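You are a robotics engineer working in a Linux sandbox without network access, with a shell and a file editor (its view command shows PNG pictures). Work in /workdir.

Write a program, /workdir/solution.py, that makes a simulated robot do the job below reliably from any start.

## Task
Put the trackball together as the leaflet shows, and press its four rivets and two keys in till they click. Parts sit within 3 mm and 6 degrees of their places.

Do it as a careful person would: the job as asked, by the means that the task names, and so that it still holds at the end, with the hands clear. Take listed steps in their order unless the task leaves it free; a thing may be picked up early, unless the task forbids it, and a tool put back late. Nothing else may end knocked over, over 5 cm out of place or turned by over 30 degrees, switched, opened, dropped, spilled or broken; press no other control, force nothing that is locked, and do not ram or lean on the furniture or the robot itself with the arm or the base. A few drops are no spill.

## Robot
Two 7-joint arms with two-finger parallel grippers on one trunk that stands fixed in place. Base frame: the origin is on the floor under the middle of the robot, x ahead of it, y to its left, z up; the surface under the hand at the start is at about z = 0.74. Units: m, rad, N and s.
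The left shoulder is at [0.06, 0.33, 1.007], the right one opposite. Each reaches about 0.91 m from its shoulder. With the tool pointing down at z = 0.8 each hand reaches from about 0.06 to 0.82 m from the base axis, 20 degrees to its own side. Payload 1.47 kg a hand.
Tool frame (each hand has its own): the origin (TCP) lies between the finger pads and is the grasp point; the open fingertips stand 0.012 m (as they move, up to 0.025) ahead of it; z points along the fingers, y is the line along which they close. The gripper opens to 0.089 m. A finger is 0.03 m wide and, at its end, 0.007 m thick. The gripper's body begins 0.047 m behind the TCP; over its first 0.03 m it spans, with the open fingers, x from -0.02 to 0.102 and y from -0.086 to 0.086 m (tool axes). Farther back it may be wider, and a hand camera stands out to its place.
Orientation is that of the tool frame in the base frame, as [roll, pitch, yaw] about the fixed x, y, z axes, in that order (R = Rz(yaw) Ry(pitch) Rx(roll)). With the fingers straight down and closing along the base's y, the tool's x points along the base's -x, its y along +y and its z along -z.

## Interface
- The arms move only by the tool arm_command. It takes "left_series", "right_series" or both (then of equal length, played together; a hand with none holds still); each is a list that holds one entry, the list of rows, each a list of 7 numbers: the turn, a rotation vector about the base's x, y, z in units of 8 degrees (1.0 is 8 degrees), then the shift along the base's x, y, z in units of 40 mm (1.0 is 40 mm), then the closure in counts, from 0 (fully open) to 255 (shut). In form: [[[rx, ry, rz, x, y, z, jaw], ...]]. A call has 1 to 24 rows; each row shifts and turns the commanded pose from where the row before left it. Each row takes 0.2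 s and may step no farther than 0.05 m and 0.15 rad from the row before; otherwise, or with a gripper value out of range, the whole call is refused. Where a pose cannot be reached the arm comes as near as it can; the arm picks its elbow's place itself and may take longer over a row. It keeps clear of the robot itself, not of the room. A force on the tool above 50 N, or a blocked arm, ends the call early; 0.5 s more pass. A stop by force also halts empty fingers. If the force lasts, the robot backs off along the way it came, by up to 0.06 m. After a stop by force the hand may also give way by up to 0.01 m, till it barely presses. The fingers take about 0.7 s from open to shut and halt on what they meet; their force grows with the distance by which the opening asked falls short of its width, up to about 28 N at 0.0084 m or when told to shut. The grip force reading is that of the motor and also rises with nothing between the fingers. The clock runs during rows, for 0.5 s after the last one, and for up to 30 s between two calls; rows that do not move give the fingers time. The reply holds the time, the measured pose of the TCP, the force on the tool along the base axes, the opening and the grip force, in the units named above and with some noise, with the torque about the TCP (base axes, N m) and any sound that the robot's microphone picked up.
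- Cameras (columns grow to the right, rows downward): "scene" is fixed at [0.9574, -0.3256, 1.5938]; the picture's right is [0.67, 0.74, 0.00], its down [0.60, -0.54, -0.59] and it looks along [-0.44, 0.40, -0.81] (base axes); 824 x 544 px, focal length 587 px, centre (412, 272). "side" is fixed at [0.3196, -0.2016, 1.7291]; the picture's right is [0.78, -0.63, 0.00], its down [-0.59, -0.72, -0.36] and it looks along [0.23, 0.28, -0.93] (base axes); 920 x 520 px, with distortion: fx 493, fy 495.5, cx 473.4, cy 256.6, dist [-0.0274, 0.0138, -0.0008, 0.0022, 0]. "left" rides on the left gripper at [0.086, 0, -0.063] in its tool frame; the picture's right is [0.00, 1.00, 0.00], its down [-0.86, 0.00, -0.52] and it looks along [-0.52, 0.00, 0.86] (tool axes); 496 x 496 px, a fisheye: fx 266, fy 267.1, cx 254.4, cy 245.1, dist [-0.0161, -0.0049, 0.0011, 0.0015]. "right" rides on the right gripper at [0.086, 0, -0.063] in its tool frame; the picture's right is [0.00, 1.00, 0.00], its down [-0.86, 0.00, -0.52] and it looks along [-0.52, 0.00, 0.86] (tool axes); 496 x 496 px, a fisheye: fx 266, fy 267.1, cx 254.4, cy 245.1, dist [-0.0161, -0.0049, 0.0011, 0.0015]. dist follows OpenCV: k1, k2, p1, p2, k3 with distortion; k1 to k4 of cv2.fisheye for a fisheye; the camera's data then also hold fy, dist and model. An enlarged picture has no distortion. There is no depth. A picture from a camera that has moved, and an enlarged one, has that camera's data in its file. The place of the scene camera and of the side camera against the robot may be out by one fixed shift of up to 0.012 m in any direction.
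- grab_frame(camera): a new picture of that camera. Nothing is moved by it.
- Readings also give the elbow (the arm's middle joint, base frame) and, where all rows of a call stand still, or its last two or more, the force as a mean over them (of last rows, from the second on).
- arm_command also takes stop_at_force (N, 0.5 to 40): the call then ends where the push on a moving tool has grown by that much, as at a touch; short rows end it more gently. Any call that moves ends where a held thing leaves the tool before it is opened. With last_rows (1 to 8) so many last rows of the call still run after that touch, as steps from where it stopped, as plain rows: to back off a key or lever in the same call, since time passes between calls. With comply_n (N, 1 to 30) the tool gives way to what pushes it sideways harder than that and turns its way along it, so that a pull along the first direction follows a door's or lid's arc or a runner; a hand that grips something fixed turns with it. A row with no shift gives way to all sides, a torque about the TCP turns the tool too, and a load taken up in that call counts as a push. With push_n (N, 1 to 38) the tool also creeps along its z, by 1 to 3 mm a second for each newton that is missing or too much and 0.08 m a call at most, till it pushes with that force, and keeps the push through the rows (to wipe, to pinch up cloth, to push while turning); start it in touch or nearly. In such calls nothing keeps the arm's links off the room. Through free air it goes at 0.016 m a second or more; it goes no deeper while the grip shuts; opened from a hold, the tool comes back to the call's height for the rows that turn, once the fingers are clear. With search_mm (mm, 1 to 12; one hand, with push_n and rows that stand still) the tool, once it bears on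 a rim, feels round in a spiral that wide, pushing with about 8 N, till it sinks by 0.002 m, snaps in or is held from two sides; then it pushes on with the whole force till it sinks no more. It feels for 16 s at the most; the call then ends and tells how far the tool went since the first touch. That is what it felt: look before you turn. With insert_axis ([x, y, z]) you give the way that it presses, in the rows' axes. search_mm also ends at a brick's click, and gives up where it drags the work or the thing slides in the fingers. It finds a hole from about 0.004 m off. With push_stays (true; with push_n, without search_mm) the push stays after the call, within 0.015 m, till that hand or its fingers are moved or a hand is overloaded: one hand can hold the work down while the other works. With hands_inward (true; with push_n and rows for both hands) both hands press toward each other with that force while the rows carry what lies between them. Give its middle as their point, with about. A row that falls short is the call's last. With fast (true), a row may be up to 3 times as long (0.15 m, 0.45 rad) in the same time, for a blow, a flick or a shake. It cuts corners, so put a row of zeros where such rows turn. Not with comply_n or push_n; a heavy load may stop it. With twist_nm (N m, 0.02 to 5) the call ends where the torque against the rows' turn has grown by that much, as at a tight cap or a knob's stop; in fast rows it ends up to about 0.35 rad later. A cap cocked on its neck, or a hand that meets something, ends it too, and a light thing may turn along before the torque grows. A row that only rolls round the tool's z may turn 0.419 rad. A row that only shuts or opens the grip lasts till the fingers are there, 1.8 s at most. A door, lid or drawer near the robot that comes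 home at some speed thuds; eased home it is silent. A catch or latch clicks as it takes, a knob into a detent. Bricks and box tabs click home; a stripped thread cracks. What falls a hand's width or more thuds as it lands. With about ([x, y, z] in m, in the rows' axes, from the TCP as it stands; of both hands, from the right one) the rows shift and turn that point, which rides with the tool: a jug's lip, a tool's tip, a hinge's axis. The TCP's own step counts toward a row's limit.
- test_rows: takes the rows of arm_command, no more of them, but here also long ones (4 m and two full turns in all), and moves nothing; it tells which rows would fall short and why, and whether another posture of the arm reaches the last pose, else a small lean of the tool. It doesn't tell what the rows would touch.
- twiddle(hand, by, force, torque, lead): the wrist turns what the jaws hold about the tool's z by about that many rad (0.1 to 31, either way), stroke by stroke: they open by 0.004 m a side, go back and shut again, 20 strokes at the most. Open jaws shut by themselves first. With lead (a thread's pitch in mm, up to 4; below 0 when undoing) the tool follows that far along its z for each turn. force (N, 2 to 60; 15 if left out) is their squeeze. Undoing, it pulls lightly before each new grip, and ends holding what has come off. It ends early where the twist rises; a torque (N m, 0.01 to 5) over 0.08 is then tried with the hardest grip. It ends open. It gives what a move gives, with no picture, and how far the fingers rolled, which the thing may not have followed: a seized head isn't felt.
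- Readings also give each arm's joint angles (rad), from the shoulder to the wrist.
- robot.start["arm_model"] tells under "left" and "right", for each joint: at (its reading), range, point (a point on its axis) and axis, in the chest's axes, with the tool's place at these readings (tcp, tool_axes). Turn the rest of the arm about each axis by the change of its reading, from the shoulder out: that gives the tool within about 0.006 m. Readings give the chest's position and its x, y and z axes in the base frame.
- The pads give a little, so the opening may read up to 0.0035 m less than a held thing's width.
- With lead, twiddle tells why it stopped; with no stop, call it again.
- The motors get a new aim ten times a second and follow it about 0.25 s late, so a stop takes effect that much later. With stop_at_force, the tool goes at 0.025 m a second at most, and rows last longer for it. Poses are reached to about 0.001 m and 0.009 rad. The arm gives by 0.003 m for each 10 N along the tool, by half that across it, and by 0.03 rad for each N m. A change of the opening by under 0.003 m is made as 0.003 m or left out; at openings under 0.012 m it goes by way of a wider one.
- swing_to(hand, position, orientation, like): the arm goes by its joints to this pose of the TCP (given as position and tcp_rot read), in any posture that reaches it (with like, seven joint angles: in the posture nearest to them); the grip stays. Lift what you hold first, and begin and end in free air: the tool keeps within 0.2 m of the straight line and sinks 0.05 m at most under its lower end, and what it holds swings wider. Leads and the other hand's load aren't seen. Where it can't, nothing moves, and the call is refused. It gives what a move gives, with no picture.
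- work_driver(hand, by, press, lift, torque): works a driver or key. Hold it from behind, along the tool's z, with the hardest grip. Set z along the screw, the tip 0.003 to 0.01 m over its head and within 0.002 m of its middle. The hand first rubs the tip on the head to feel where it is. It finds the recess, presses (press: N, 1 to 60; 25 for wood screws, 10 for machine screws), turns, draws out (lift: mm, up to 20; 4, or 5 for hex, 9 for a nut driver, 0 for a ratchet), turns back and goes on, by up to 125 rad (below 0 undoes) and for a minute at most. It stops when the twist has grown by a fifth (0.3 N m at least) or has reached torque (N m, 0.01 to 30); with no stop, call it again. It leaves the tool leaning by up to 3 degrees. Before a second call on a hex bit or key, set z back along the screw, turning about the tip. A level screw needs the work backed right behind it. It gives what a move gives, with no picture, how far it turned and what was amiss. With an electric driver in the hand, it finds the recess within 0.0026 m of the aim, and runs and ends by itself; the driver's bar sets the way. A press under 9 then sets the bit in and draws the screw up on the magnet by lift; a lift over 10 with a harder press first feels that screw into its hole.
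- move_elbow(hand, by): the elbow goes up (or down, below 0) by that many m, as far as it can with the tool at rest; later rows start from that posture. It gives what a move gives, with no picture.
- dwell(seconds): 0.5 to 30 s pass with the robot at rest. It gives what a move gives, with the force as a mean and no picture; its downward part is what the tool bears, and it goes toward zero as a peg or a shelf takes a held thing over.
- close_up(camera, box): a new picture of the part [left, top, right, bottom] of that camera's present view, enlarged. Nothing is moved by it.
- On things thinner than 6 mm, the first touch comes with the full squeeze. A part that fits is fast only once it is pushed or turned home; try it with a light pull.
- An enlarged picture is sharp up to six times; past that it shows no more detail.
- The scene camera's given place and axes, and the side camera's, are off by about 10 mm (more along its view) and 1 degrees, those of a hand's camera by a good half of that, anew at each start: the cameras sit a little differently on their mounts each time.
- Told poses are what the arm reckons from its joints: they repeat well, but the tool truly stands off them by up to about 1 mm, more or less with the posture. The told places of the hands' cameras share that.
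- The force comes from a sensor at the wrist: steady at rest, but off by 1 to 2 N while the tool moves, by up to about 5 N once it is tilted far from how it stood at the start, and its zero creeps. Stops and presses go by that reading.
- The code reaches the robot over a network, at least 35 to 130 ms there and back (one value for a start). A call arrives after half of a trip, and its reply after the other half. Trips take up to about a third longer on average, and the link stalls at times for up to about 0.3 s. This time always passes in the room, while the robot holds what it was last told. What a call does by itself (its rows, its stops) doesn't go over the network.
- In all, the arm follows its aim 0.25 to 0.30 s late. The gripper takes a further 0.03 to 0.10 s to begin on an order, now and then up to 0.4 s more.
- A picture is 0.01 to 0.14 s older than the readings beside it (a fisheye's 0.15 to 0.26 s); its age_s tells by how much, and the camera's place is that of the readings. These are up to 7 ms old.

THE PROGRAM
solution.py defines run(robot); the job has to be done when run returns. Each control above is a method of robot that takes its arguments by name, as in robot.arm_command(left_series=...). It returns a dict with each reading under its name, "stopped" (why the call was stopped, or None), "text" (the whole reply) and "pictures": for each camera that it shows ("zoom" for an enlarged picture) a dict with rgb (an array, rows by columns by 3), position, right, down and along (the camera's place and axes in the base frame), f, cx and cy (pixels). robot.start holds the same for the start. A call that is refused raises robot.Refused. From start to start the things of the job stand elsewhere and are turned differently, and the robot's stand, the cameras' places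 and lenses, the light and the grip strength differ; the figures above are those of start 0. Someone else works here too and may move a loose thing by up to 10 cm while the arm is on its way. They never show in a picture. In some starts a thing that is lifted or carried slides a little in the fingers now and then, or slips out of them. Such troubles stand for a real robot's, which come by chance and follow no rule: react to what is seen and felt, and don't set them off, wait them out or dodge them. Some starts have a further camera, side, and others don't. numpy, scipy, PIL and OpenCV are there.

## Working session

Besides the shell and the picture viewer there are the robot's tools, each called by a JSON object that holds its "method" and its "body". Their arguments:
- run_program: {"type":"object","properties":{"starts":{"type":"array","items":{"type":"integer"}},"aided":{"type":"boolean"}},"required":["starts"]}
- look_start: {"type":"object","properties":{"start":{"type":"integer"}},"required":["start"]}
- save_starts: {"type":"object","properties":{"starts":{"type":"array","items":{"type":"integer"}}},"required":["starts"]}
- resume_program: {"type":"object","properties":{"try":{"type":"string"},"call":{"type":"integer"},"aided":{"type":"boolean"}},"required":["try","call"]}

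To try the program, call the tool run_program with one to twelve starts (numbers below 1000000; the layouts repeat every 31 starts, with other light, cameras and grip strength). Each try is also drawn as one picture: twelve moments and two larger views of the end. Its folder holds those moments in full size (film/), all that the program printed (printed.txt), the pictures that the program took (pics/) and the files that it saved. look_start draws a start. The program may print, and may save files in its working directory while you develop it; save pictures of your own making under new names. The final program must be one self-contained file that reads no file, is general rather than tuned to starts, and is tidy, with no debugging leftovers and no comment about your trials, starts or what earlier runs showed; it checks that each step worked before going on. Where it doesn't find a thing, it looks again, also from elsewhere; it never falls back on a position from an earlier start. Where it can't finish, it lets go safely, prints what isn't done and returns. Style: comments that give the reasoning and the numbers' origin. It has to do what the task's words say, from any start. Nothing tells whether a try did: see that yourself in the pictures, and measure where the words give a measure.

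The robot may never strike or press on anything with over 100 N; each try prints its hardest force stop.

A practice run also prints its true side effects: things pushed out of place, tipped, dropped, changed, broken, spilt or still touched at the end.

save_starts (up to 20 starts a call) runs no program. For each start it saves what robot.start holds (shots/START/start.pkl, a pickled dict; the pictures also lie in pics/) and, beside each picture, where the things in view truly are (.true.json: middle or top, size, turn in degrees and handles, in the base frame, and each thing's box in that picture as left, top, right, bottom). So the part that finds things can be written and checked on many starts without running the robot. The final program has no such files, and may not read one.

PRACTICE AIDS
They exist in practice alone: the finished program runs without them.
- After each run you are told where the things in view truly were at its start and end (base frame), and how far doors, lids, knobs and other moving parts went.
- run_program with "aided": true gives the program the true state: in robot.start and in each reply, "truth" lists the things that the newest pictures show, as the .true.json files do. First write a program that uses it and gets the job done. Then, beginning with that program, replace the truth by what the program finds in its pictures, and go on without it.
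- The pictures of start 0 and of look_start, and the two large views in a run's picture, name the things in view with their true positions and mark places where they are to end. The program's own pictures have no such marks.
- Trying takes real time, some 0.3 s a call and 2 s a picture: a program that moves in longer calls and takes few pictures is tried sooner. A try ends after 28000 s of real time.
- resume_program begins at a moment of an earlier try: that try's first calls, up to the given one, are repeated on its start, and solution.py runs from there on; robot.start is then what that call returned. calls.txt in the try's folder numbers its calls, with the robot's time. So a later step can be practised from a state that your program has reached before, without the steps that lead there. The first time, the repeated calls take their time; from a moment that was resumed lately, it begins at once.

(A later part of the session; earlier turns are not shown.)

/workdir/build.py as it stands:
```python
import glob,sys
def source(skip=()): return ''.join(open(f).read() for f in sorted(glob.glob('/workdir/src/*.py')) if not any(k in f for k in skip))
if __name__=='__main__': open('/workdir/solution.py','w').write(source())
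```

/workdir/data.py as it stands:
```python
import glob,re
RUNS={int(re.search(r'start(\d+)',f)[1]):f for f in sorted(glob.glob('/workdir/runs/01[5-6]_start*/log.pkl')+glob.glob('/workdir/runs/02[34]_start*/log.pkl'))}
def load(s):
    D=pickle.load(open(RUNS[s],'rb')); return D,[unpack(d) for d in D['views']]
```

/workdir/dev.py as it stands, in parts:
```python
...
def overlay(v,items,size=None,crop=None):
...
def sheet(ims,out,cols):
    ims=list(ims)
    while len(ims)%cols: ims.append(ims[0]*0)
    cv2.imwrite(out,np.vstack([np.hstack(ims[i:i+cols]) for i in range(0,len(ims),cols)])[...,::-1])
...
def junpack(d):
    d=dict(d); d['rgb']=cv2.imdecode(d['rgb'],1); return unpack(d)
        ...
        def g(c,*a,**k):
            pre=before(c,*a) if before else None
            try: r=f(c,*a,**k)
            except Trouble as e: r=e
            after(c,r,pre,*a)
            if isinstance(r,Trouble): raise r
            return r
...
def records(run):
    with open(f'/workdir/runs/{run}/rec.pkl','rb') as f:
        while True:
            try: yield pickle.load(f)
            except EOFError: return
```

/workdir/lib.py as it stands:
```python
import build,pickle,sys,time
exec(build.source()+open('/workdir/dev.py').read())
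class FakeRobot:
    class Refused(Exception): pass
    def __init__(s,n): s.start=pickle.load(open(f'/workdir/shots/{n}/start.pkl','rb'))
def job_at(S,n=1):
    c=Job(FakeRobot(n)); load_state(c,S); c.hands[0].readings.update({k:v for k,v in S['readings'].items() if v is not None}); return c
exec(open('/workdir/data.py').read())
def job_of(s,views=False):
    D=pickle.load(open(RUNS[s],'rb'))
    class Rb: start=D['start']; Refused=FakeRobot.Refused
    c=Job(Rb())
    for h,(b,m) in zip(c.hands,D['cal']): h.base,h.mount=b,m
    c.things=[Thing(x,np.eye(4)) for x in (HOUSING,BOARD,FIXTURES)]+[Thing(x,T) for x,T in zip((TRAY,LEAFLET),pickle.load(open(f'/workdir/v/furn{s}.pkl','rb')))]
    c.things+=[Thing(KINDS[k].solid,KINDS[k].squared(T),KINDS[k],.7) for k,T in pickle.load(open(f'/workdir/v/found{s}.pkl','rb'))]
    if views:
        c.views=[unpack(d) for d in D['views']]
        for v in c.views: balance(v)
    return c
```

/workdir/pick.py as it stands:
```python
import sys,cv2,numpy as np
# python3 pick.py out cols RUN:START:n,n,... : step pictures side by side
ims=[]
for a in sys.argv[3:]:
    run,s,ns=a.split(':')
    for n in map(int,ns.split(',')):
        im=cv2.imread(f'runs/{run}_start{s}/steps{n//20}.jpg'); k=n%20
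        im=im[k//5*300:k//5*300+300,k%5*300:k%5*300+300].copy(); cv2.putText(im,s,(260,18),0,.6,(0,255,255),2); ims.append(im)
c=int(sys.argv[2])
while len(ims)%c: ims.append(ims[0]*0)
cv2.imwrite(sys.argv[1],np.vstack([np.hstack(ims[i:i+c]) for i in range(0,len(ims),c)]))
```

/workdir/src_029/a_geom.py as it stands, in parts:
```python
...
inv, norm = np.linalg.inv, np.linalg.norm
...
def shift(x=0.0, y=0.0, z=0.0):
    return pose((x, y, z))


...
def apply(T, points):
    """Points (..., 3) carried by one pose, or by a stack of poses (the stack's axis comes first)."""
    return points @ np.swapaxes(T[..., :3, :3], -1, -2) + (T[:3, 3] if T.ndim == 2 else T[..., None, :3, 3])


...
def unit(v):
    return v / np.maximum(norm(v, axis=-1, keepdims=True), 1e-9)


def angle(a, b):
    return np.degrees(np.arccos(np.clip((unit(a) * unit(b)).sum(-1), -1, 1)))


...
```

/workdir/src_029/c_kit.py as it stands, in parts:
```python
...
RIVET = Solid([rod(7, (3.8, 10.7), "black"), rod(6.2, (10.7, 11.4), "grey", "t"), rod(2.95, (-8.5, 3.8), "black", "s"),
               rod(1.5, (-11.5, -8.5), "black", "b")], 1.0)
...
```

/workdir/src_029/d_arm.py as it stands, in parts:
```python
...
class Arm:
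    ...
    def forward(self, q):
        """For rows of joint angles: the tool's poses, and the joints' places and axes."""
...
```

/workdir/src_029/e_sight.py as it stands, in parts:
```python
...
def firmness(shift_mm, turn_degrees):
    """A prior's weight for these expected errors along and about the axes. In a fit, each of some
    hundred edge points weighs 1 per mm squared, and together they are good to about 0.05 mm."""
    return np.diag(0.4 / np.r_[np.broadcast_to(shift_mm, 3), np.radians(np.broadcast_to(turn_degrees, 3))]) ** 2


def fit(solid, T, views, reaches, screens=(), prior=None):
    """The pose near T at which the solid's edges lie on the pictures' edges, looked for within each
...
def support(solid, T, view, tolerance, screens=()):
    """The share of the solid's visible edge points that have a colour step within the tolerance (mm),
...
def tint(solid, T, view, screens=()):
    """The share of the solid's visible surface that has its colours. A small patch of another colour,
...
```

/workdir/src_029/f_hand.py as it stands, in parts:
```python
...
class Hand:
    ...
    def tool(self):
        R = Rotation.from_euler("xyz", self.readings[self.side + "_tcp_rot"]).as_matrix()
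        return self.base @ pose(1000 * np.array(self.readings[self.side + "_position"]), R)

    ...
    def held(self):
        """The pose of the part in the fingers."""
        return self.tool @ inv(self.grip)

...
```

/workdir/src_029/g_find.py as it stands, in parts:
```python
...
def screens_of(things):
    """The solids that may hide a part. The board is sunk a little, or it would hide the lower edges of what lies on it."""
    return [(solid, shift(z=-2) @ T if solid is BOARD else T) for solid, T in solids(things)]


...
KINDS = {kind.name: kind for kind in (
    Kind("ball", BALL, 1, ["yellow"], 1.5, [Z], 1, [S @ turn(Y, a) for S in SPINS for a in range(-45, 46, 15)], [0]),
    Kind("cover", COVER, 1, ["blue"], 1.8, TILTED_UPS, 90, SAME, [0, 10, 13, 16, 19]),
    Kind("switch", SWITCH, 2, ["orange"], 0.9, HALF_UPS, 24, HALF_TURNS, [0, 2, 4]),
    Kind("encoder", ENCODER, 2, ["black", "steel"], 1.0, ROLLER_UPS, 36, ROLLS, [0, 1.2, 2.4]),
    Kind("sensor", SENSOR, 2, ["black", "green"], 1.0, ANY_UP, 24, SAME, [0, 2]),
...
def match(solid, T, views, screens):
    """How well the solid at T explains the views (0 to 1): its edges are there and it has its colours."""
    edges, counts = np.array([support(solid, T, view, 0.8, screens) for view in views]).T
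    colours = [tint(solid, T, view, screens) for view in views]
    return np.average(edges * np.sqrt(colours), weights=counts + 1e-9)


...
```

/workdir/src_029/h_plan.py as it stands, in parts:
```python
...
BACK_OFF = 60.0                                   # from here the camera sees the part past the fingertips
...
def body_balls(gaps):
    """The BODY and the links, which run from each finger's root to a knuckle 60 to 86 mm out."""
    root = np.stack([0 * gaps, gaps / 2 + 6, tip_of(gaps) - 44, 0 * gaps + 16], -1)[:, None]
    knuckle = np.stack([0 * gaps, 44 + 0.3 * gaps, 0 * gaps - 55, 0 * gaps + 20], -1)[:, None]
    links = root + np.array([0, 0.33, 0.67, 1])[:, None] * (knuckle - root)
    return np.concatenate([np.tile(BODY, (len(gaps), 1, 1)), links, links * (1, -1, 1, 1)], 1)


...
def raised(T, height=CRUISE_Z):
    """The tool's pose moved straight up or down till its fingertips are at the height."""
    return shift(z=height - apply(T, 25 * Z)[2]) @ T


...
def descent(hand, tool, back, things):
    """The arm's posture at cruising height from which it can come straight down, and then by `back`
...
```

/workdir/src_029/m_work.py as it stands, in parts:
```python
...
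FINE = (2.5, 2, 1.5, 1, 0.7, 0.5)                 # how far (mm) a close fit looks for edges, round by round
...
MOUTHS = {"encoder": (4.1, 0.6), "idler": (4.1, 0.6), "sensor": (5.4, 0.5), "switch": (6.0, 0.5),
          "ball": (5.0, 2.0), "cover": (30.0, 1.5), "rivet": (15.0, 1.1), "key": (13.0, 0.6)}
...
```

```bash
cd /workdir && cat > t34.py <<'E'
exec(open('lib.py').read())
def balls(h,q,gap=88.):
    T,J,_=h.arm.forward(q[None]); J=J[0]
    seg=lambda a,b,n,r: np.c_[a+np.linspace(0,1,n)[:,None]*(b-a),np.full(n,r)]
    B=np.vstack([body_balls(np.array([gap]))[0],[(0,0,0,20+gap/2)]]); B=np.c_[apply(T[0],B[:,:3]),B[:,3]]
    return dict(upper=np.vstack([seg(J[1]-267*Z,J[1],5,63),seg(J[1],J[3],6,60)]),fore=seg(J[3],J[5],8,60),hand=B)
out=[]
for s in range(43,55):
    for r in records(f'029_start{s}'):
        if r['tag']!='take': continue
        c=job_at(r['state']); h=c.hands[r['side']=='right']; o=c.hands[r['side']=='left']
        T=raised(r['tool']@shift(z=-BACK_OFF)); q=descent(h,r['tool'],BACK_OFF,[])
        if q is None: continue
        A,B=balls(h,q),balls(o,o.joints)
        d={(a,b):(norm(A[a][:,None,:3]-B[b][:,:3],axis=2)-A[a][:,None,3]-B[b][:,3]).min() for a in A for b in B}
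        k=min(d,key=d.get); far=norm(h.tool[:2,3]-r['tool'][:2,3])
        out.append((d[k],s,r['call'],r['side'],k,np.round(apply(inv(h.base),T[:3,3])),round(angle(T[:3,2],-Z)),q,round(far)))
for o in sorted(out,key=lambda o:o[0])[:30]: print(round(o[0]),*o[1:])
E
python3 t34.py
```

```text
-42 45 286 right ('hand', 'upper') [306. 280. 911.] 59 [ 1.66  0.67 -0.25  1.55 -1.04  1.08  2.03] 43
-42 45 334 right ('hand', 'upper') [306. 280. 911.] 59 [ 1.66  0.67 -0.25  1.55 -1.04  1.08  2.03] 43
-39 45 382 right ('hand', 'upper') [306. 280. 911.] 58 [ 1.65  0.67 -0.25  1.54 -1.    1.08  1.99] 37
-39 45 492 right ('hand', 'upper') [307. 279. 911.] 58 [ 1.65  0.66 -0.25  1.55 -1.03  1.08  2.01] 39
-35 45 406 right ('hand', 'hand') [334. 282. 920.] 28 [ 1.39  0.64 -0.15  1.37 -0.43  1.04 -1.68] 29
-34 45 358 right ('hand', 'hand') [332. 281. 920.] 28 [ 1.4   0.64 -0.15  1.37 -0.44  1.04 -1.68] 29
-34 45 468 right ('hand', 'hand') [337. 280. 920.] 28 [ 1.4   0.64 -0.16  1.39 -0.45  1.03 -1.68] 27
-34 45 516 right ('hand', 'hand') [337. 280. 920.] 28 [ 1.4   0.64 -0.16  1.39 -0.45  1.03 -1.68] 26
-31 45 578 right ('hand', 'hand') [334. 279. 920.] 29 [ 1.41  0.63 -0.16  1.4  -0.46  1.02 -1.68] 27
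-28 45 310 right ('hand', 'hand') [332. 281. 920.] 29 [ 1.41  0.63 -0.16  1.41 -0.47  1.01 -1.65] 28
-23 49 244 right ('hand', 'hand') [447. 287. 917.] 44 [ 1.38  0.79 -0.3   1.28 -0.66  0.89  1.56] 34
0 43 594 left ('fore', 'upper') [ 561. -196.  913.] 60 [ 1.24  1.11 -0.35  0.83 -0.76  1.34  1.82] 3
10 49 268 right ('hand', 'hand') [461. 287. 921.] 29 [ 1.21  0.85 -0.17  1.05 -0.38  1.04 -1.88] 1
15 54 588 left ('hand', 'hand') [ 411. -187.  913.] 60 [ 1.46  0.79 -0.24  1.33 -0.85  1.42  2.1 ] 2
19 45 431 right ('hand', 'hand') [320. 281. 916.] 43 [ 1.55  0.63 -0.24  1.49 -0.72  1.    1.73] 1
20 45 541 right ('hand', 'upper') [318. 280. 916.] 43 [ 1.56  0.62 -0.24  1.51 -0.74  1.    1.75] 1
34 54 192 left ('fore', 'hand') [457. -79. 913.] 60 [ 1.16  1.31 -0.29  0.39 -0.55  2.16  2.14] 2
36 46 493 right ('fore', 'hand') [437.  74. 912.] 60 [ 1.26  0.82 -0.17  1.25 -0.7   1.74  2.28] 1
63 50 522 left ('hand', 'hand') [424. -71. 911.] 60 [ 1.31  0.6  -0.14  1.62 -0.86  1.51  2.28] 52
96 46 654 left ('fore', 'hand') [524. -33. 912.] 61 [ 1.06  1.04 -0.14  0.88 -0.74  1.88 -0.66] 1
101 50 547 left ('hand', 'hand') [441. -55. 918.] 39 [ 1.16  0.39 -0.13  1.76 -0.66  1.24 -1.05] 1
111 53 475 right ('hand', 'hand') [446.  29. 917.] 43 [ 1.12  0.5  -0.13  1.62 -0.59  1.45 -0.89] 2
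115 54 518 left ('hand', 'hand') [ 452. -133.  924.] 20 [ 1.06  0.48 -0.09  1.56 -0.34  1.1  -1.49] 2
122 48 617 left ('hand', 'hand') [ 559. -205.  921.] 32 [ 1.04  0.69 -0.19  1.37 -0.4   0.71  1.02] 2
125 47 578 right ('hand', 'upper') [359.  17. 910.] 63 [ 1.35  0.26 -0.04  2.14 -1.06  1.38  2.42] 1
128 44 174 right ('hand', 'hand') [495. 223. 923.] 15 [ 0.88  0.66  0.02  1.31  0.04  0.91 -0.16] 2
153 43 463 right ('hand', 'hand') [447. -22. 917.] 43 [ 1.06  0.36 -0.1   1.82 -0.64  1.37 -0.88] 4
159 44 144 right ('hand', 'hand') [516. 193. 924.] 0 [0.85 0.96 0.   0.72 0.   1.47 1.55] 2
175 46 611 right ('hand', 'hand') [420.  24. 918.] 43 [ 1.08  0.09 -0.07  2.23 -1.01  0.87 -1.17] 1
179 47 109 right ('hand', 'hand') [589. 185. 923.] 17 [ 0.86  0.87 -0.06  0.97 -0.16  1.08 -1.94] 1
```

```bash
cd /workdir && cat > t35.py <<'E'
exec(open('lib.py').read())
out=[]
for s in range(43,55):
    for r in records(f'029_start{s}'):
        if r['tag']=='take' and r['part'][0]=='rivet':
            out.append((s,r['call'],r['view'],r['part'][1],r['state']))
pickle.dump(out,open('v/rivtakes029.pkl','wb')); print(len(out))
ims=[]
for s,call,d,T0,S in out[::5][:20]:
    v=junpack(d); c=job_at(S); scr=screens_of(t for t in c.things if norm(t.T[:3,3]-T0[:3,3])>3 or not t.kind)
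    T=fit(RIVET,T0,[v],FINE[:5],scr,(T0,firmness((0.6,0.6,0.12),1.5)))
    im=overlay(v,[(RIVET,T)],310,(T[:3,3],16)); cv2.putText(im,f'{s} {match(RIVET,T,[v],scr):.2f} e{support(RIVET,T,v,.8,scr)[0]:.2f} t{tint(RIVET,T,v,scr):.2f} {angle(T[:3,2],Z):.0f}',(3,18),0,.55,(0,90,255),2); ims.append(im)
sheet(ims,'v/a.jpg',5)
E
python3 t35.py
```

```text
88
```

View /workdir/v/a.jpg

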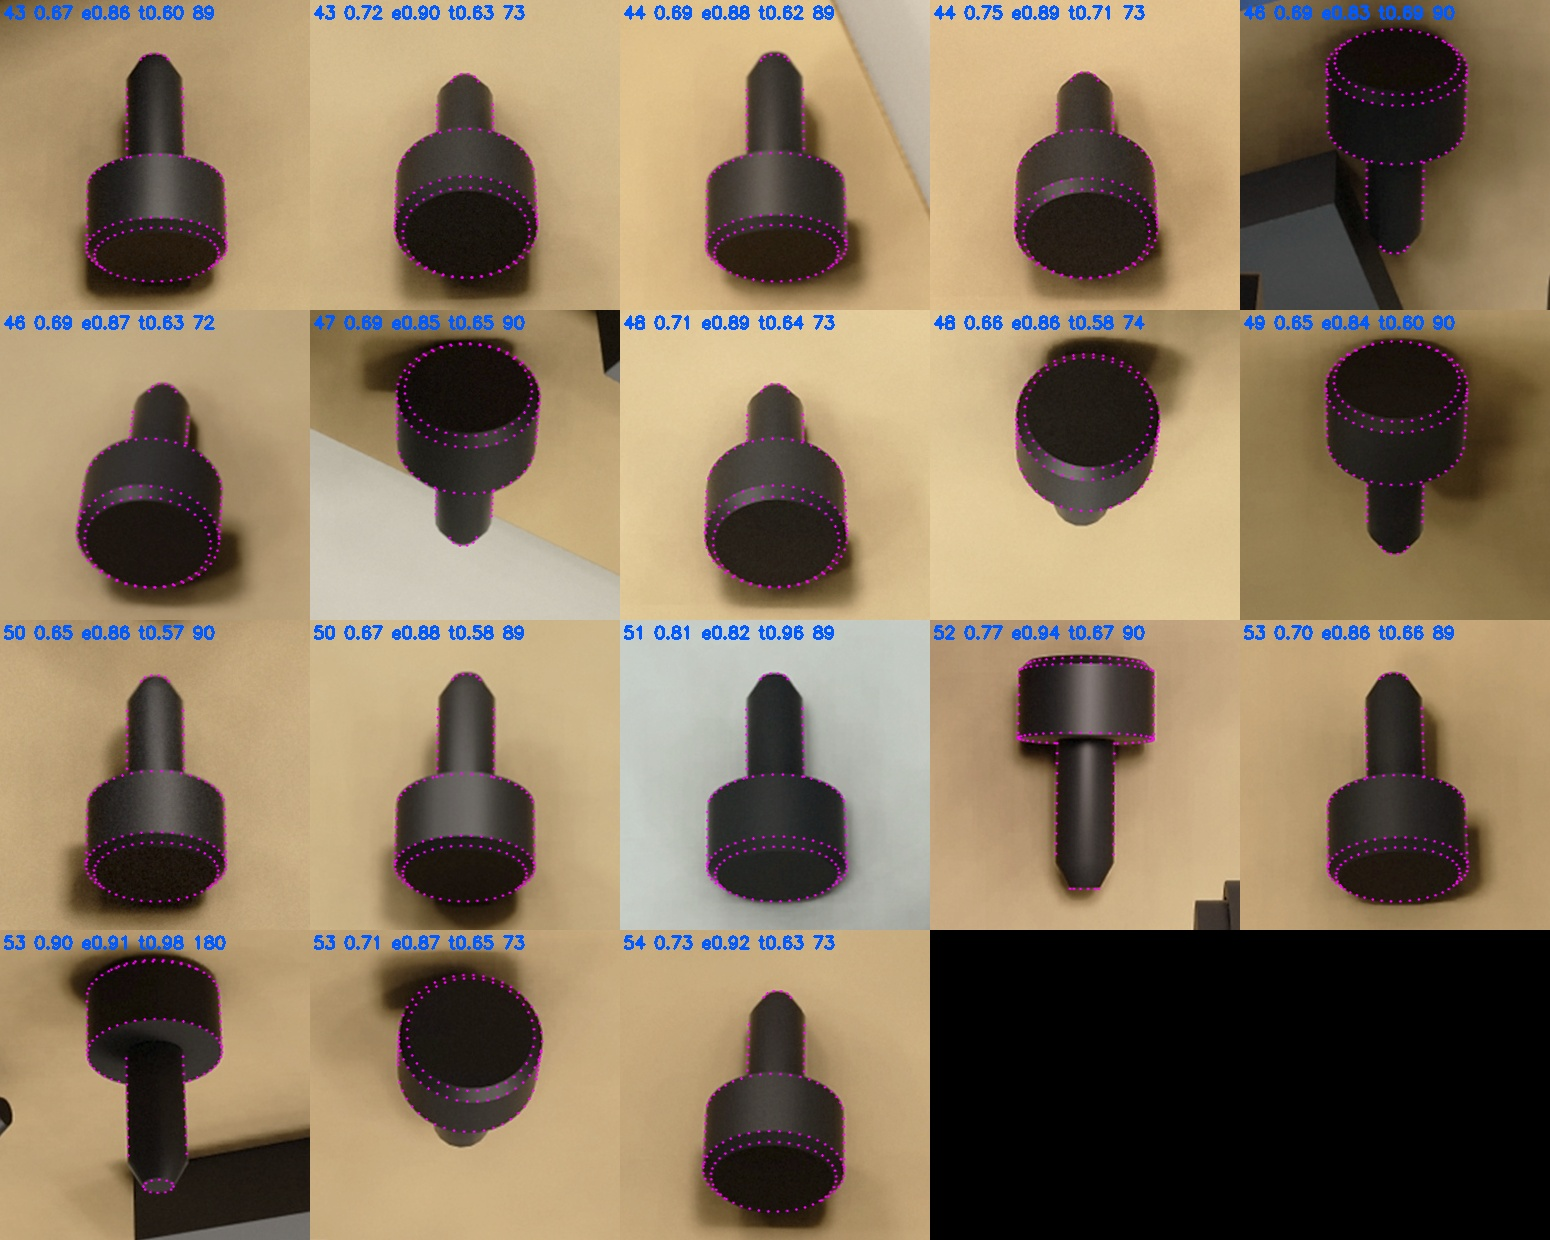

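```bash
cd /workdir && cat > t36.py <<'E'
exec(open('lib.py').read())
import collections
st=collections.defaultdict(list)
for s in range(43,55):
    for r in records(f'029_start{s}'):
        if r['tag']=='feel':
            n=sum(1 for d in r['dabs'][1:] if abs(d[3][:2]).sum()>0.01 or 0)
            st[r['kind']].append(len(r['dabs'])-1)
            if len(r['dabs'])>7 or not r['ok']:
                a=unit(r['sight']*(1,1,0)); M=np.array([a,np.cross(Z,a),Z])
                print(s,r['call'],r['kind'],r['side'],r['ok'],'lean',round(angle(r['home'][:3,2],-Z)),'drop',round(r['drop'],1),'sight',r['sight'],'at',apply(r['home'],20*Z).round())
                print('    ',' '.join(f"{'!' if f>10 else ''}{'%.1f,%.1f,%.1f'%tuple(M@p)}{'' if s else '~'}" for f,s,p,_,_ in r['dabs'][1:]))
for k in st: print(k,sorted(st[k]))
E
python3 t36.py; python3 pick.py v/a.jpg 4 029:46:36,37,42,43,44,45,46,47
```

```text
43 239 sensor left True lean 16 drop 0.0 sight [-0.01 -0.46 -0.89] at [-15.  55.  28.]
     0.0,0.1,5.9 -0.2,-0.0,5.9 -1.6,0.5,6.0~ -1.5,-0.7,6.2 0.1,-0.6,6.0 -1.0,1.0,5.9~ -0.6,-0.6,6.1 1.4,-0.0,6.0 -1.7,0.4,6.0~ -0.2,-0.4,6.0 -1.0,0.8,5.9 0.6,-0.6,4.0~ 0.5,-0.4,0.2
43 278 switch right True lean 1 drop 0.0 sight [ 0.01  0.61 -0.8 ] at [-51. -35.  35.]
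     0.2,-0.4,5.6~ 0.0,1.2,5.6 -0.3,-1.1,5.7 -0.5,1.1,5.7 -0.2,0.8,5.7~ -0.9,-0.4,5.7 0.8,-0.2,5.7 -0.8,0.3,5.6~ 0.7,0.5,1.2~ 0.9,0.4,-0.3
43 714 key right True lean 1 drop 6.0 sight [ 0.    0.54 -0.84] at [-51.  37.  60.]
     0.1,0.0,11.3~ 0.1,-0.1,11.3 !0.5,-0.4,11.2 -0.6,0.3,11.7 0.8,0.2,11.6 -0.5,-0.1,11.6 2.0,0.3,11.6 -0.1,0.0,11.1~ 0.9,0.5,11.3 1.6,-0.9,11.8 1.1,0.3,11.2~ 0.6,0.6,11.2 0.7,0.5,11.0 1.4,-0.3,8.6~ 1.4,-0.2,4.4~
44 684 key right True lean 1 drop 6.0 sight [ 0.01 -0.52 -0.85] at [-51. -37.  59.]
     -0.3,0.4,11.7~ 0.7,-0.6,11.7 1.1,0.7,11.8 0.3,-0.2,11.7~ 0.3,-0.4,11.6 1.5,0.3,11.3 -1.4,-0.3,11.7 -0.2,-0.1,11.7 1.1,-0.2,8.4~ 1.0,0.2,4.6~
46 503 rivet right False lean 26 drop 7.0 sight [-0.01  0.85 -0.52] at [ 61. -73.  64.]
     -0.1,-0.2,12.4~ -0.2,-0.1,5.9~
46 681 rivet left False lean 31 drop 7.0 sight [ 0.09  0.16 -0.98] at [63. 72. 61.]
     0.4,-0.5,14.5~ -0.8,0.6,14.8 1.0,0.4,15.0 -1.3,-0.4,14.7 -0.1,0.3,14.9 2.1,-0.2,14.7 -0.8,-0.8,14.6 -1.7,0.7,14.8 1.4,-1.4,14.6~ 0.7,1.5,15.2 -3.0,-0.3,14.8 1.9,-0.3,14.8~ -0.7,-0.0,14.9 0.5,-1.2,14.3~ 2.1,0.9,15.0 -2.8,-1.0,15.0 0.6,1.5,15.0 -2.7,1.5,11.5 -2.6,1.3,6.2~
46 897 key right True lean 1 drop 6.0 sight [ 0.01 -0.53 -0.85] at [-50. -35.  59.]
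     0.6,0.6,12.1~ -0.8,-0.3,11.4~ 0.4,0.0,11.5 0.8,-1.0,11.2 2.0,0.4,12.3 0.6,-0.5,11.2~ 1.9,-0.2,12.1 -1.1,0.2,11.9 -0.0,-0.1,12.1~ 1.2,0.3,12.0 -0.7,0.0,12.2 1.0,0.5,12.1 -1.0,1.1,12.1~ -0.1,0.6,12.0 0.3,-1.1,11.1~ 1.5,0.2,12.0 -1.0,-1.3,11.4~ 1.7,-0.6,7.2~ 1.6,-0.6,4.1~
46 938 key right True lean 0 drop 6.0 sight [-0.01  0.61 -0.8 ] at [-51.  17.  59.]
     0.0,0.0,10.9~ 0.1,-0.1,10.9 !0.6,-0.7,11.0~ -0.8,0.6,10.9 1.4,0.7,11.0~ -0.1,0.4,10.8 1.4,0.0,10.8 0.6,0.4,11.0~ -0.4,-0.3,11.0 1.3,-0.4,11.0~ -0.1,-0.4,10.8 2.3,0.8,7.9~ 2.6,0.6,3.5~
47 317 sensor left True lean 0 drop 0.0 sight [-0.   -0.58 -0.81] at [-16.  53.  34.]
     0.5,0.0,6.1 -0.8,0.2,6.0 -0.6,-0.5,6.0 0.5,0.7,6.1 -1.0,-0.5,6.1 0.6,-0.8,5.7 -0.3,0.4,6.0 -0.4,0.2,5.9~ 0.5,-0.7,6.2 -0.0,0.0,5.9 -2.1,-0.3,6.2 1.9,0.1,2.9~ 1.5,0.2,0.2~
47 357 switch left True lean 0 drop 0.0 sight [ 0.   -0.58 -0.81] at [-51. -24.  35.]
     1.0,1.0,6.9 -1.4,-0.5,6.9 0.3,-0.4,6.8~ -1.3,-0.2,6.9 -0.1,-0.3,6.7~ -1.4,0.3,6.9 -0.2,-0.9,6.7 -0.3,0.8,7.0~ -0.8,-0.2,6.7 -0.1,0.0,6.6~ 0.7,-0.3,2.0~ 0.9,-0.3,0.9~
48 364 switch right True lean 1 drop 0.0 sight [ 0.02 -0.56 -0.83] at [-52.  27.  34.]
     -0.4,0.6,4.9~ 0.5,-0.3,5.0 0.2,-0.1,4.7~ 1.1,-0.7,5.0 -0.3,0.5,5.1 2.2,0.1,2.6~ 1.8,0.3,-1.1~
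48 711 key right True lean 0 drop 6.0 sight [-0.03  0.52 -0.85] at [-52. -19.  59.]
     0.0,-0.4,11.7~ 1.0,0.1,11.6 -0.4,-0.2,11.6~ -0.3,0.6,11.6 0.9,0.6,11.7~ 1.3,0.5,11.7 0.3,-1.4,11.9 1.4,0.1,9.1~ 1.1,0.4,4.3~
49 490 ball left True lean 15 drop 0.0 sight [ 0.68  0.02 -0.73] at [16. -4. 39.]
     0.8,1.0,4.4~ 0.1,-0.2,5.6 -1.8,-1.4,8.0 -1.1,0.1,6.6 0.5,-0.6,5.1~ 2.4,-0.3,3.0~ 3.3,-0.2,2.5~
49 799 key left True lean 1 drop 6.0 sight [-0.03  0.47 -0.88] at [-51. -19.  60.]
     -0.2,-0.3,11.3~ -0.5,-0.6,11.3 !-0.4,-0.7,11.1~ 0.9,0.5,10.8 0.6,-0.2,11.4 -0.8,0.8,11.1 0.4,0.2,11.2 1.8,-0.2,11.3~ -1.1,0.6,11.3 0.5,0.2,11.2~ -0.7,-0.4,11.5 -0.1,0.2,11.0~ 1.5,-0.7,11.5 0.4,-0.3,11.2 1.9,0.8,8.7~ 2.1,0.9,3.8~
49 862 key left True lean 2 drop 6.0 sight [-0.02  0.59 -0.81] at [-52.  15.  58.]
     -0.2,-0.6,12.1~ 1.1,0.8,12.1 0.3,-0.6,12.3 -0.4,0.4,12.2 1.6,1.0,12.3 0.3,-0.1,11.9 1.6,-0.0,9.5~ 1.5,-0.0,4.9~
50 188 sensor left True lean 16 drop 0.0 sight [-0.42 -0.02 -0.91] at [ 64. -27.  32.]
     -0.5,0.9,4.9 0.5,-1.1,4.9 0.2,0.5,5.0 -0.2,-0.6,4.8~ 0.6,0.0,5.0 0.1,-0.3,5.0~ -0.5,-0.1,4.8 1.8,-0.1,2.7~ 1.7,0.1,-1.0~
50 254 switch left True lean 1 drop 0.0 sight [ 0.02 -0.58 -0.81] at [-52. -24.  34.]
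     -0.7,-0.5,5.5 0.8,0.3,5.6 0.4,0.7,5.7 -0.0,-0.3,5.6 -0.1,0.1,5.5 0.8,-0.7,3.3~ 0.9,-0.5,-0.4
50 292 switch left True lean 2 drop 0.0 sight [ 0.03 -0.58 -0.81] at [-52.  36.  35.]
     0.5,0.2,5.2 -0.5,0.6,5.1~ -0.6,-0.9,5.2 0.3,-0.6,5.2 -0.6,0.9,5.0~ 0.1,-0.3,5.0 1.5,-0.5,5.3 0.1,-0.3,5.4 1.0,0.1,2.3~ 1.2,0.1,-0.8~
51 310 switch left True lean 1 drop 0.0 sight [ 0.53  0.02 -0.85] at [-45.  30.  36.]
     -0.4,0.7,5.5 1.5,-1.0,5.4~ -0.8,0.5,5.3 -0.0,-0.7,5.5 1.0,0.7,5.0 0.1,-0.9,5.6 0.8,-0.1,5.2~ -0.9,0.6,5.4 -0.0,-0.7,5.6 0.7,0.2,5.0~ -0.2,0.4,5.2 -1.3,-0.7,5.3 1.0,-0.0,5.4~ -0.7,0.2,5.2 0.3,-0.5,5.3 -0.1,0.7,5.2 -0.1,-0.2,5.4 0.9,0.1,2.2~ 1.3,-0.2,-0.7~
51 587 key right True lean 0 drop 6.0 sight [ 0.04 -0.53 -0.85] at [-50. -37.  60.]
     -0.4,0.6,11.9~ 0.5,0.4,11.7 0.5,-0.9,11.2~ 0.3,-0.6,11.3 1.0,-0.6,11.3 1.8,0.2,11.8 -0.9,-0.6,11.7~ 1.5,-0.2,11.5 -0.5,0.6,11.8~ 0.1,-0.2,11.6 1.7,-0.1,9.0~ 1.8,-0.2,3.4~
52 217 sensor left True lean 1 drop 0.0 sight [-0.03 -0.57 -0.82] at [-14.  51.  35.]
     -0.1,0.6,5.6 0.4,-0.3,5.8 -1.4,-1.1,5.7 -0.4,0.9,5.5~ -0.5,-0.6,5.5 -0.5,-0.2,5.5 1.0,-0.2,2.6~ 0.7,-0.3,-0.3~
52 645 key right True lean 0 drop 6.0 sight [-0.02 -0.53 -0.85] at [-52.  20.  60.]
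     -0.5,0.1,11.5~ -0.4,-0.3,11.6 !-1.0,0.5,11.3~ 0.4,-0.9,11.5 2.2,0.3,10.9~ 0.1,-0.1,11.4 1.9,0.1,10.9~ 0.1,-0.1,11.3 1.7,-0.3,11.0 1.1,0.7,10.9 0.7,0.4,11.3 0.6,-0.4,11.1~ -0.7,-0.6,11.3 0.4,1.1,11.1~ 1.0,-1.0,11.1 1.7,-0.2,11.0~ -0.3,0.8,11.3 1.0,-0.4,11.0~ -1.4,0.1,11.2 -0.1,0.5,10.9~ -0.3,-0.6,11.0 3.4,-0.1,11.6 0.8,0.5,11.0~ 2.7,-1.2,11.0 1.4,1.8,11.6 2.4,0.1,8.8~ 2.5,0.3,3.1~
53 273 switch left True lean 1 drop 0.0 sight [ 0.   -0.55 -0.84] at [-52. -24.  34.]
     0.5,0.4,5.0 -0.0,0.3,5.0~ -0.1,-0.7,5.0 1.8,-0.8,4.8 0.3,0.4,5.3 0.8,-0.2,4.9 -0.8,-0.4,5.0~ 1.2,-0.2,-0.4~ 1.2,0.2,-0.9~
53 706 rivet right True lean 62 drop 7.0 sight [ 0.17  0.04 -0.98] at [64. 62. 72.]
     -0.5,-0.2,16.0 1.2,0.1,15.9~ -0.0,0.1,16.1 -1.9,0.7,16.1~ -0.7,-0.2,16.0 0.9,-0.8,16.1~ 0.2,1.7,16.1 -1.6,-0.7,16.0~ 2.0,0.3,15.9 -0.1,1.1,16.1~ -2.4,-0.4,16.1 -0.1,-1.1,16.1~ 1.8,-0.3,16.0 -1.4,0.7,16.2~ 1.3,1.0,15.9 -1.2,-2.0,16.2~ 1.9,-1.0,16.1 3.1,1.2,15.9~ -1.7,1.4,16.3 0.3,-0.3,16.1 -3.0,-0.3,16.1~ 0.3,-2.4,16.2 -1.9,-1.4,16.1 1.9,2.0,13.8~ 1.8,2.0,7.3~
53 824 key right True lean 2 drop 6.0 sight [-0.05  0.62 -0.78] at [-50.  15.  58.]
     0.2,-0.1,12.3~ -0.2,-0.3,12.3 0.6,-0.3,12.3 1.0,0.5,12.2 -1.3,1.0,12.2 -0.1,0.8,12.0~ -1.0,-0.0,12.3 2.0,0.1,12.2 0.8,-0.3,12.3 -0.0,0.2,12.1~ 1.0,-0.0,11.9 -0.4,-1.4,12.2~ 1.5,-0.0,12.1 -1.0,-0.6,12.3 -0.7,1.0,12.0 1.5,-1.5,12.1~ 0.4,-0.9,12.2 0.6,0.2,12.1 -1.3,1.9,12.1 -0.5,-0.8,12.0~ -0.5,0.1,11.9 1.8,0.1,11.8~ -1.9,-0.6,12.1 1.2,-0.3,12.0~ 1.1,0.8,11.9 1.9,-0.2,10.0~ 2.3,-0.3,5.5~
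54 242 sensor left True lean 16 drop 0.0 sight [ 0.03 -0.74 -0.67] at [-15.  50.  34.]
     0.1,0.2,5.1 -0.9,0.3,5.1~ 1.6,-0.6,4.8 0.5,0.1,4.9~ -0.2,-0.1,5.1 1.1,-0.6,5.0~ 0.1,-0.6,5.1 2.1,0.2,2.5~ 1.9,0.5,-0.6~
encoder [2, 2, 2, 2, 2, 2, 2, 2, 2, 2, 2, 2, 2, 2, 2, 2, 2, 2, 2, 2, 2, 2, 2, 2]
idler [2, 2, 2, 2, 2, 2, 2, 2, 2, 2, 2, 3]
sensor [2, 2, 2, 2, 2, 2, 2, 2, 2, 3, 3, 3, 3, 3, 4, 4, 5, 6, 6, 8, 9, 9, 13, 13]
switch [2, 2, 2, 3, 3, 3, 3, 4, 4, 4, 4, 4, 4, 5, 5, 6, 7, 7, 9, 10, 10, 12, 19]
ball [2, 2, 2, 2, 2, 2, 2, 2, 2, 2, 7]
cover [2, 2, 2, 2, 2, 2, 2, 2, 2, 2, 2]
rivet [2, 2, 2, 2, 2, 2, 2, 2, 2, 2, 2, 2, 2, 2, 2, 2, 2, 2, 2, 2, 2, 2, 2, 2, 2, 2, 2, 2, 2, 2, 2, 2, 2, 2, 2, 2, 2, 2, 3, 3, 3, 3, 3, 6, 19, 25]
key [2, 3, 3, 3, 3, 4, 5, 5, 5, 6, 6, 6, 8, 9, 10, 12, 13, 15, 16, 19, 27, 27]
```

View /workdir/v/a.jpg

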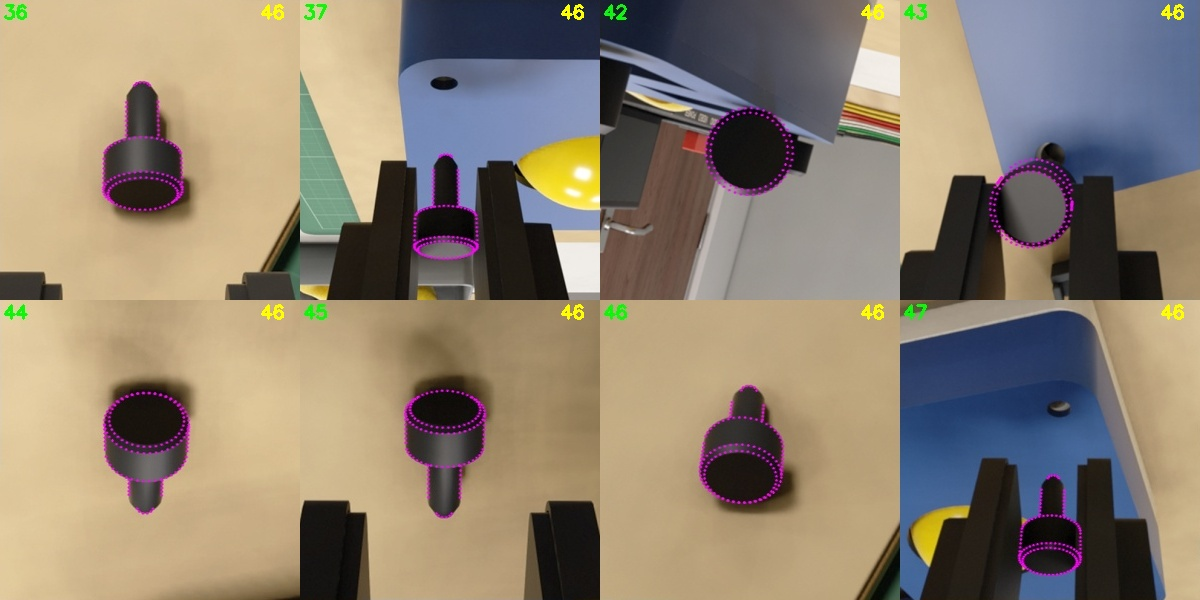

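```bash
cd /workdir && cat > t37.py <<'E'
exec(open('lib.py').read())
import collections
rows=[]
for s in range(43,55):
    for r in records(f'029_start{s}'):
        if r['tag']=='grip': g=r
        if r['tag']=='feel' and r['ok']:
            a=unit(r['sight']*(1,1,0)); M=np.array([a,np.cross(Z,a),Z]); mouth=MOUTHS[r['kind']][0]
            P=np.array([M@d[2] for d in r['dabs'][1:]]); rims=P[:-2,2]
            c=job_at(g['state']); h=c.hands[g['side']=='right']
            moved=M@(h.held[:3,3]-(h.tool@inv(g['pre']))[:3,3])
            rows.append((r['kind'],s,r['side'],len(P),P[-2,:2],P[-1],np.median(rims)-mouth if len(rims) else np.nan,moved,round(angle(r['home'][:3,2],-Z)),round(h.width),round(-r['sight'][2],2),r['dabs'][-1][1]))
pickle.dump(rows,open('v/feel029.pkl','wb'))
np.set_printoptions(precision=1)
for k in ('sensor','switch','key'):
    for r in rows:
        if r[0]==k: print(k,r[1],r[2][0],r[3],'in',r[4],'end',r[5],'S' if r[-1] else '~','rise %.1f'%r[6],'moved',r[7],'lean',r[8],'w',r[9],r[10])
for k in KINDS:
    R=[r for r in rows if r[0]==k]; print(k,len(R),np.mean([r[4] for r in R],0),np.mean([r[5] for r in R],0),np.std([r[5] for r in R],0),'rise %.2f'%np.nanmean([r[6] for r in R]+[np.nan]),'moved',np.median([r[7] for r in R],0))
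E
python3 t37.py 2>/dev/null
```

```text
sensor 43 l 2 in [0.2 0. ] end [-0.2 -0.1 -0. ] ~ rise nan moved [0.5 0.4 0.2] lean 15 w 22 0.9
sensor 43 l 13 in [ 0.6 -0.6] end [ 0.5 -0.4  0.2] S rise 0.6 moved [0.4 0.2 0.2] lean 16 w 22 0.89
sensor 44 r 2 in [-0.3 -0.6] end [-0.2 -0.3  1.8] ~ rise nan moved [ 0.4 -0.7  0.1] lean 16 w 6 0.94
sensor 44 l 2 in [ 0.6 -0.6] end [ 0.7 -0.5 -0.2] ~ rise nan moved [ 0.1  1.  -0. ] lean 15 w 22 0.66
sensor 45 l 2 in [ 0.6 -0.1] end [ 0.4  0.5 -0.5] ~ rise nan moved [-0.  -0.4 -0.1] lean 14 w 22 0.92
sensor 45 l 6 in [ 0.8 -0.1] end [0.7 0.3 0. ] ~ rise 0.1 moved [0.4 0.7 0.2] lean 16 w 22 0.92
sensor 46 l 3 in [ 0.9 -1. ] end [ 0.9 -0.8  0.2] ~ rise 0.5 moved [0.3 0.8 0.2] lean 16 w 22 0.89
sensor 46 l 3 in [-0.9 -0.5] end [-1.  -0.5 -0.4] ~ rise -0.3 moved [-1.1 -0.6 -0.7] lean 43 w 22 1.0
sensor 47 l 4 in [ 0.7 -0.3] end [ 0.7  0.2 -0.5] ~ rise 0.1 moved [-0.2  0.7 -0.1] lean 16 w 22 0.9
sensor 47 l 13 in [1.9 0.1] end [1.5 0.2 0.2] ~ rise 0.6 moved [0.8 1.2 0.4] lean 0 w 22 0.81
sensor 48 r 2 in [ 0.1 -0. ] end [ 0.2 -0.  -0. ] ~ rise nan moved [0.1 0.3 0. ] lean 15 w 22 0.9
sensor 48 l 2 in [-0.1 -0.1] end [-0.  -0.4 -0. ] ~ rise nan moved [ 0.1 -0.1 -0. ] lean 44 w 22 1.0
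sensor 49 l 6 in [0.3 0.4] end [ 0.5  0.3 -0.2] ~ rise 0.2 moved [0.6 0.4 0.5] lean 30 w 22 0.62
sensor 49 l 4 in [ 1. -0.] end [ 0.7 -0.1 -1.5] ~ rise -1.0 moved [0.4 0.6 0.3] lean 46 w 22 1.0
sensor 50 l 9 in [ 1.8 -0.1] end [ 1.7  0.1 -1. ] ~ rise -0.5 moved [-0.3 -0.4 -0.2] lean 16 w 22 0.91
sensor 50 l 3 in [ 0.9 -0.2] end [ 0.9 -0.3 -0.1] ~ rise 0.3 moved [ 1.4  0.2 -0.4] lean 16 w 22 0.9
sensor 51 l 3 in [ 1.1 -0.2] end [ 0.9 -0.3 -0.3] S rise 0.1 moved [0.1 0.3 0. ] lean 15 w 22 0.91
sensor 51 l 5 in [ 1.1 -0.1] end [1.1 0.1 0. ] ~ rise 0.7 moved [0.6 0.  0.4] lean 16 w 22 0.9
sensor 52 l 2 in [-0.5 -0.7] end [-0.6 -0.6  0. ] ~ rise nan moved [0.3 0.2 0.1] lean 15 w 22 0.91
sensor 52 l 8 in [ 1.  -0.2] end [ 0.7 -0.3 -0.3] ~ rise 0.1 moved [-0.1  0.1 -0.2] lean 1 w 22 0.82
sensor 53 l 2 in [ 0.5 -0. ] end [0.2 0.4 0.3] ~ rise nan moved [-0.1  0.5 -1.1] lean 15 w 22 0.92
sensor 53 l 2 in [ 0.6 -0.4] end [ 0.7 -0.7 -0.4] ~ rise nan moved [-0.3  0.4 -0.2] lean 16 w 22 0.95
sensor 54 l 3 in [ 1.  -0.2] end [0.9 0.  1.7] ~ rise 0.4 moved [ 0.6 -0.5  1.8] lean 30 w 6 0.53
sensor 54 l 9 in [2.1 0.2] end [ 1.9  0.5 -0.6] ~ rise -0.3 moved [ 0.9 -0.9 -1. ] lean 16 w 22 0.67
switch 43 r 10 in [0.7 0.5] end [ 0.9  0.4 -0.3] S rise -0.3 moved [ 1.6 -1.1 -0.4] lean 1 w 12 0.8
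switch 43 l 3 in [-0.3 -0.7] end [-0.4 -0.6  0.3] S rise 0.4 moved [ 0.3 -0.6 -0.5] lean 16 w 12 0.69
switch 44 l 4 in [0.7 0.1] end [ 0.9  0.2 -0.1] ~ rise -0.1 moved [ 0.8  1.  -0.8] lean 15 w 12 0.65
switch 44 l 4 in [-0.3  0.1] end [-0.4  0.3  0.5] S rise -0.7 moved [-0.3  0.5 -0.5] lean 4 w 12 0.79
switch 45 l 2 in [ 0.5 -0.2] end [ 0.4  0.2 -0.2] ~ rise nan moved [ 0.4  1.1 -0.6] lean 1 w 12 0.84
switch 46 l 4 in [-0.3 -0.2] end [-0.3  0.1  0.2] ~ rise -0.3 moved [ 0.5  0.1 -0. ] lean 15 w 12 0.65
switch 46 l 4 in [ 0.4 -0. ] end [ 0.9 -0.3  0.3] ~ rise 0.1 moved [ 1.2 -0.1 -0. ] lean 0 w 20 0.83
switch 47 l 12 in [ 0.7 -0.3] end [ 0.9 -0.3  0.9] ~ rise 0.8 moved [ 1.8  0.6 -1.4] lean 0 w 12 0.81
switch 47 l 3 in [ 0.7 -0.4] end [ 0.7 -0.  -0.9] ~ rise -1.0 moved [ 0.9  0.5 -1.4] lean 1 w 12 0.82
switch 48 l 3 in [1.1 0.1] end [ 0.9  0.2 -0.2] ~ rise -0.8 moved [ 0.8 -1.2 -0.3] lean 16 w 12 0.95
switch 48 r 7 in [2.2 0.1] end [ 1.8  0.3 -1.1] ~ rise -1.0 moved [ 1.7  1.  -1.1] lean 1 w 12 0.83
switch 49 l 4 in [1.4 0.2] end [ 1.8  0.3 -1.1] ~ rise -1.0 moved [ 1.7  0.1 -1.4] lean 1 w 12 0.82
switch 49 l 6 in [-0.7 -0.4] end [-0.5 -0.5  3.5] ~ rise 0.7 moved [ 1.  -1.8  0.7] lean 34 w 12 0.53
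switch 50 l 7 in [ 0.8 -0.7] end [ 0.9 -0.5 -0.4] S rise -0.4 moved [ 1.5  1.2 -0.6] lean 1 w 12 0.81
switch 50 l 10 in [1.  0.1] end [ 1.2  0.1 -0.8] ~ rise -0.8 moved [ 1.3 -0.2 -0.9] lean 2 w 12 0.81
switch 51 l 2 in [-0.6  0. ] end [-0.1  0.4  0.2] ~ rise nan moved [-0.  -0.2 -0.1] lean 2 w 12 0.82
switch 51 l 19 in [0.9 0.1] end [ 1.3 -0.2 -0.7] ~ rise -0.7 moved [ 0.4 -0.1 -0.9] lean 1 w 20 0.85
switch 52 l 5 in [1.1 0.1] end [ 1.1 -0.4 -0.5] ~ rise -0.5 moved [ 1.6  0.1 -1. ] lean 1 w 12 0.82
switch 52 l 4 in [0.5 0.8] end [ 0.5  0.1 -0.1] ~ rise -0.4 moved [ 0.8  0.4 -0.6] lean 15 w 12 0.92
switch 53 l 9 in [ 1.2 -0.2] end [ 1.2  0.2 -0.9] ~ rise -1.0 moved [ 1.7  0.1 -1.1] lean 1 w 12 0.84
switch 53 l 2 in [-0.1  0.2] end [-0.   0.7  0.7] ~ rise nan moved [ 0.1 -0.2 -1.9] lean 1 w 12 0.83
switch 54 r 3 in [0.7 1.1] end [0.6 1.2 0.1] ~ rise -0.0 moved [-0.  -0.8  0. ] lean 14 w 12 0.69
switch 54 r 5 in [0.7 0.1] end [ 0.8  0.3 -0. ] ~ rise 0.1 moved [ 1. -1.  0.] lean 0 w 12 0.79
key 43 r 6 in [1.4 0.2] end [1.3 0.2 3.9] ~ rise -1.5 moved [ 2.1  0.3 -1.5] lean 1 w 28 0.83
key 43 r 15 in [ 1.4 -0.3] end [ 1.4 -0.2  4.4] ~ rise -1.7 moved [ 1.7 -0.8 -1.2] lean 1 w 28 0.84
key 44 r 10 in [ 1.1 -0.2] end [1.  0.2 4.6] ~ rise -1.3 moved [0.1 0.  0.1] lean 1 w 28 0.85
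key 44 r 5 in [1.3 0.3] end [1.  0.6 5.6] ~ rise -1.4 moved [ 1.5 -0.2 -0.5] lean 0 w 28 0.87
key 46 r 19 in [ 1.7 -0.6] end [ 1.6 -0.6  4.1] ~ rise -1.0 moved [ 0.3  0.2 -0.7] lean 1 w 28 0.85
key 46 r 13 in [2.3 0.8] end [2.6 0.6 3.5] ~ rise -2.1 moved [ 0.7 -0.1 -1.3] lean 0 w 28 0.8
key 47 r 3 in [ 0.8 -0.2] end [ 0.8 -0.   4.8] ~ rise -0.7 moved [ 0.7 -0.3 -0.7] lean 0 w 28 0.84
key 47 r 3 in [1.  0.7] end [0.5 0.6 6.5] ~ rise 0.1 moved [ 0.4 -0.2  0.6] lean 1 w 36 0.78
key 48 r 9 in [1.4 0.1] end [1.1 0.4 4.3] ~ rise -1.3 moved [ 1.  -1.1 -0.5] lean 0 w 28 0.85
key 48 r 6 in [1.4 0.2] end [ 1.3 -0.   3.4] ~ rise -1.5 moved [ 1.7  0.5 -1. ] lean 0 w 28 0.86
key 49 l 16 in [1.9 0.8] end [2.1 0.9 3.8] ~ rise -1.8 moved [ 0.8 -0.3 -1.1] lean 1 w 28 0.88
key 49 l 8 in [ 1.6 -0. ] end [ 1.5 -0.   4.9] ~ rise -0.8 moved [ 1.5 -1.5 -1.3] lean 2 w 28 0.81
key 50 r 3 in [1.1 0.8] end [1.  0.7 5.1] ~ rise -1.3 moved [-0.6  0.2 -1.1] lean 1 w 28 0.82
key 50 r 2 in [ 0.3 -0.4] end [0.5 0.  4.9] ~ rise nan moved [ 0.5 -0.9  0.3] lean 16 w 28 0.95
key 51 r 12 in [ 1.7 -0.1] end [ 1.8 -0.2  3.4] ~ rise -1.3 moved [ 0.3 -1.  -1.5] lean 0 w 28 0.85
key 51 r 6 in [ 1.8 -0.5] end [ 1.7 -0.5  4.3] ~ rise -1.2 moved [ 0.2 -0.6 -1.3] lean 0 w 28 0.86
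key 52 r 5 in [ 1.6 -0.1] end [1.3 0.1 5.3] ~ rise -1.1 moved [ 0.6 -0.2 -0.8] lean 0 w 28 0.84
key 52 r 27 in [2.4 0.1] end [2.5 0.3 3.1] ~ rise -1.9 moved [ 1.3 -0.1 -1. ] lean 0 w 28 0.85
key 53 r 3 in [ 1.  -0.3] end [ 0.7 -0.4  5.6] ~ rise -0.2 moved [-0.3 -2.  -2.4] lean 0 w 28 0.84
key 53 r 27 in [ 1.9 -0.2] end [ 2.3 -0.3  5.5] ~ rise -0.9 moved [ 1.7  0.  -0.6] lean 2 w 28 0.78
key 54 r 4 in [ 1.4 -0.9] end [ 1.1 -0.7  4.4] ~ rise -1.2 moved [ 2.1 -0.1 -1.1] lean 0 w 28 0.83
key 54 r 5 in [ 0.8 -0.3] end [ 0.9 -0.4  4.7] ~ rise -0.8 moved [ 0.9  0.4 -0.7] lean 0 w 28 0.84
ball 11 [ 0.1 -0.1] [ 0.2 -0.1  0.3] [1.  0.3 0.7] rise 0.58 moved [-0.3 -0.   0.2]
cover 11 [ 0.1 -0.1] [-0.   0.   0.5] [0.4 0.4 0.1] rise nan moved [ 0.  0. -0.]
switch 23 [0.6 0. ] [ 0.7  0.1 -0. ] [0.7 0.4 0.9] rise -0.36 moved [ 0.9  0.1 -0.6]
encoder 24 [ 0.1 -0.1] [0.1 0.  0.2] [0.3 0.3 0.4] rise nan moved [ 0.2 -0.  -0. ]
sensor 24 [ 0.7 -0.2] [ 0.6 -0.1 -0.1] [0.7 0.4 0.7] rise 0.11 moved [0.3 0.3 0. ]
rivet 44 [0.1 0. ] [ 0.1 -0.   5.7] [0.4 0.6 2.2] rise -1.54 moved [-0.  -0.  -0.3]
idler 12 [0. 0.] [ 0.3 -0.1 -0.1] [0.3 0.3 0.4] rise -0.77 moved [ 0.1 -0.  -0.3]
key 22 [ 1.4 -0. ] [1.4 0.1 4.6] [0.6 0.4 0.8] rise -1.18 moved [ 0.8 -0.2 -1. ]
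```

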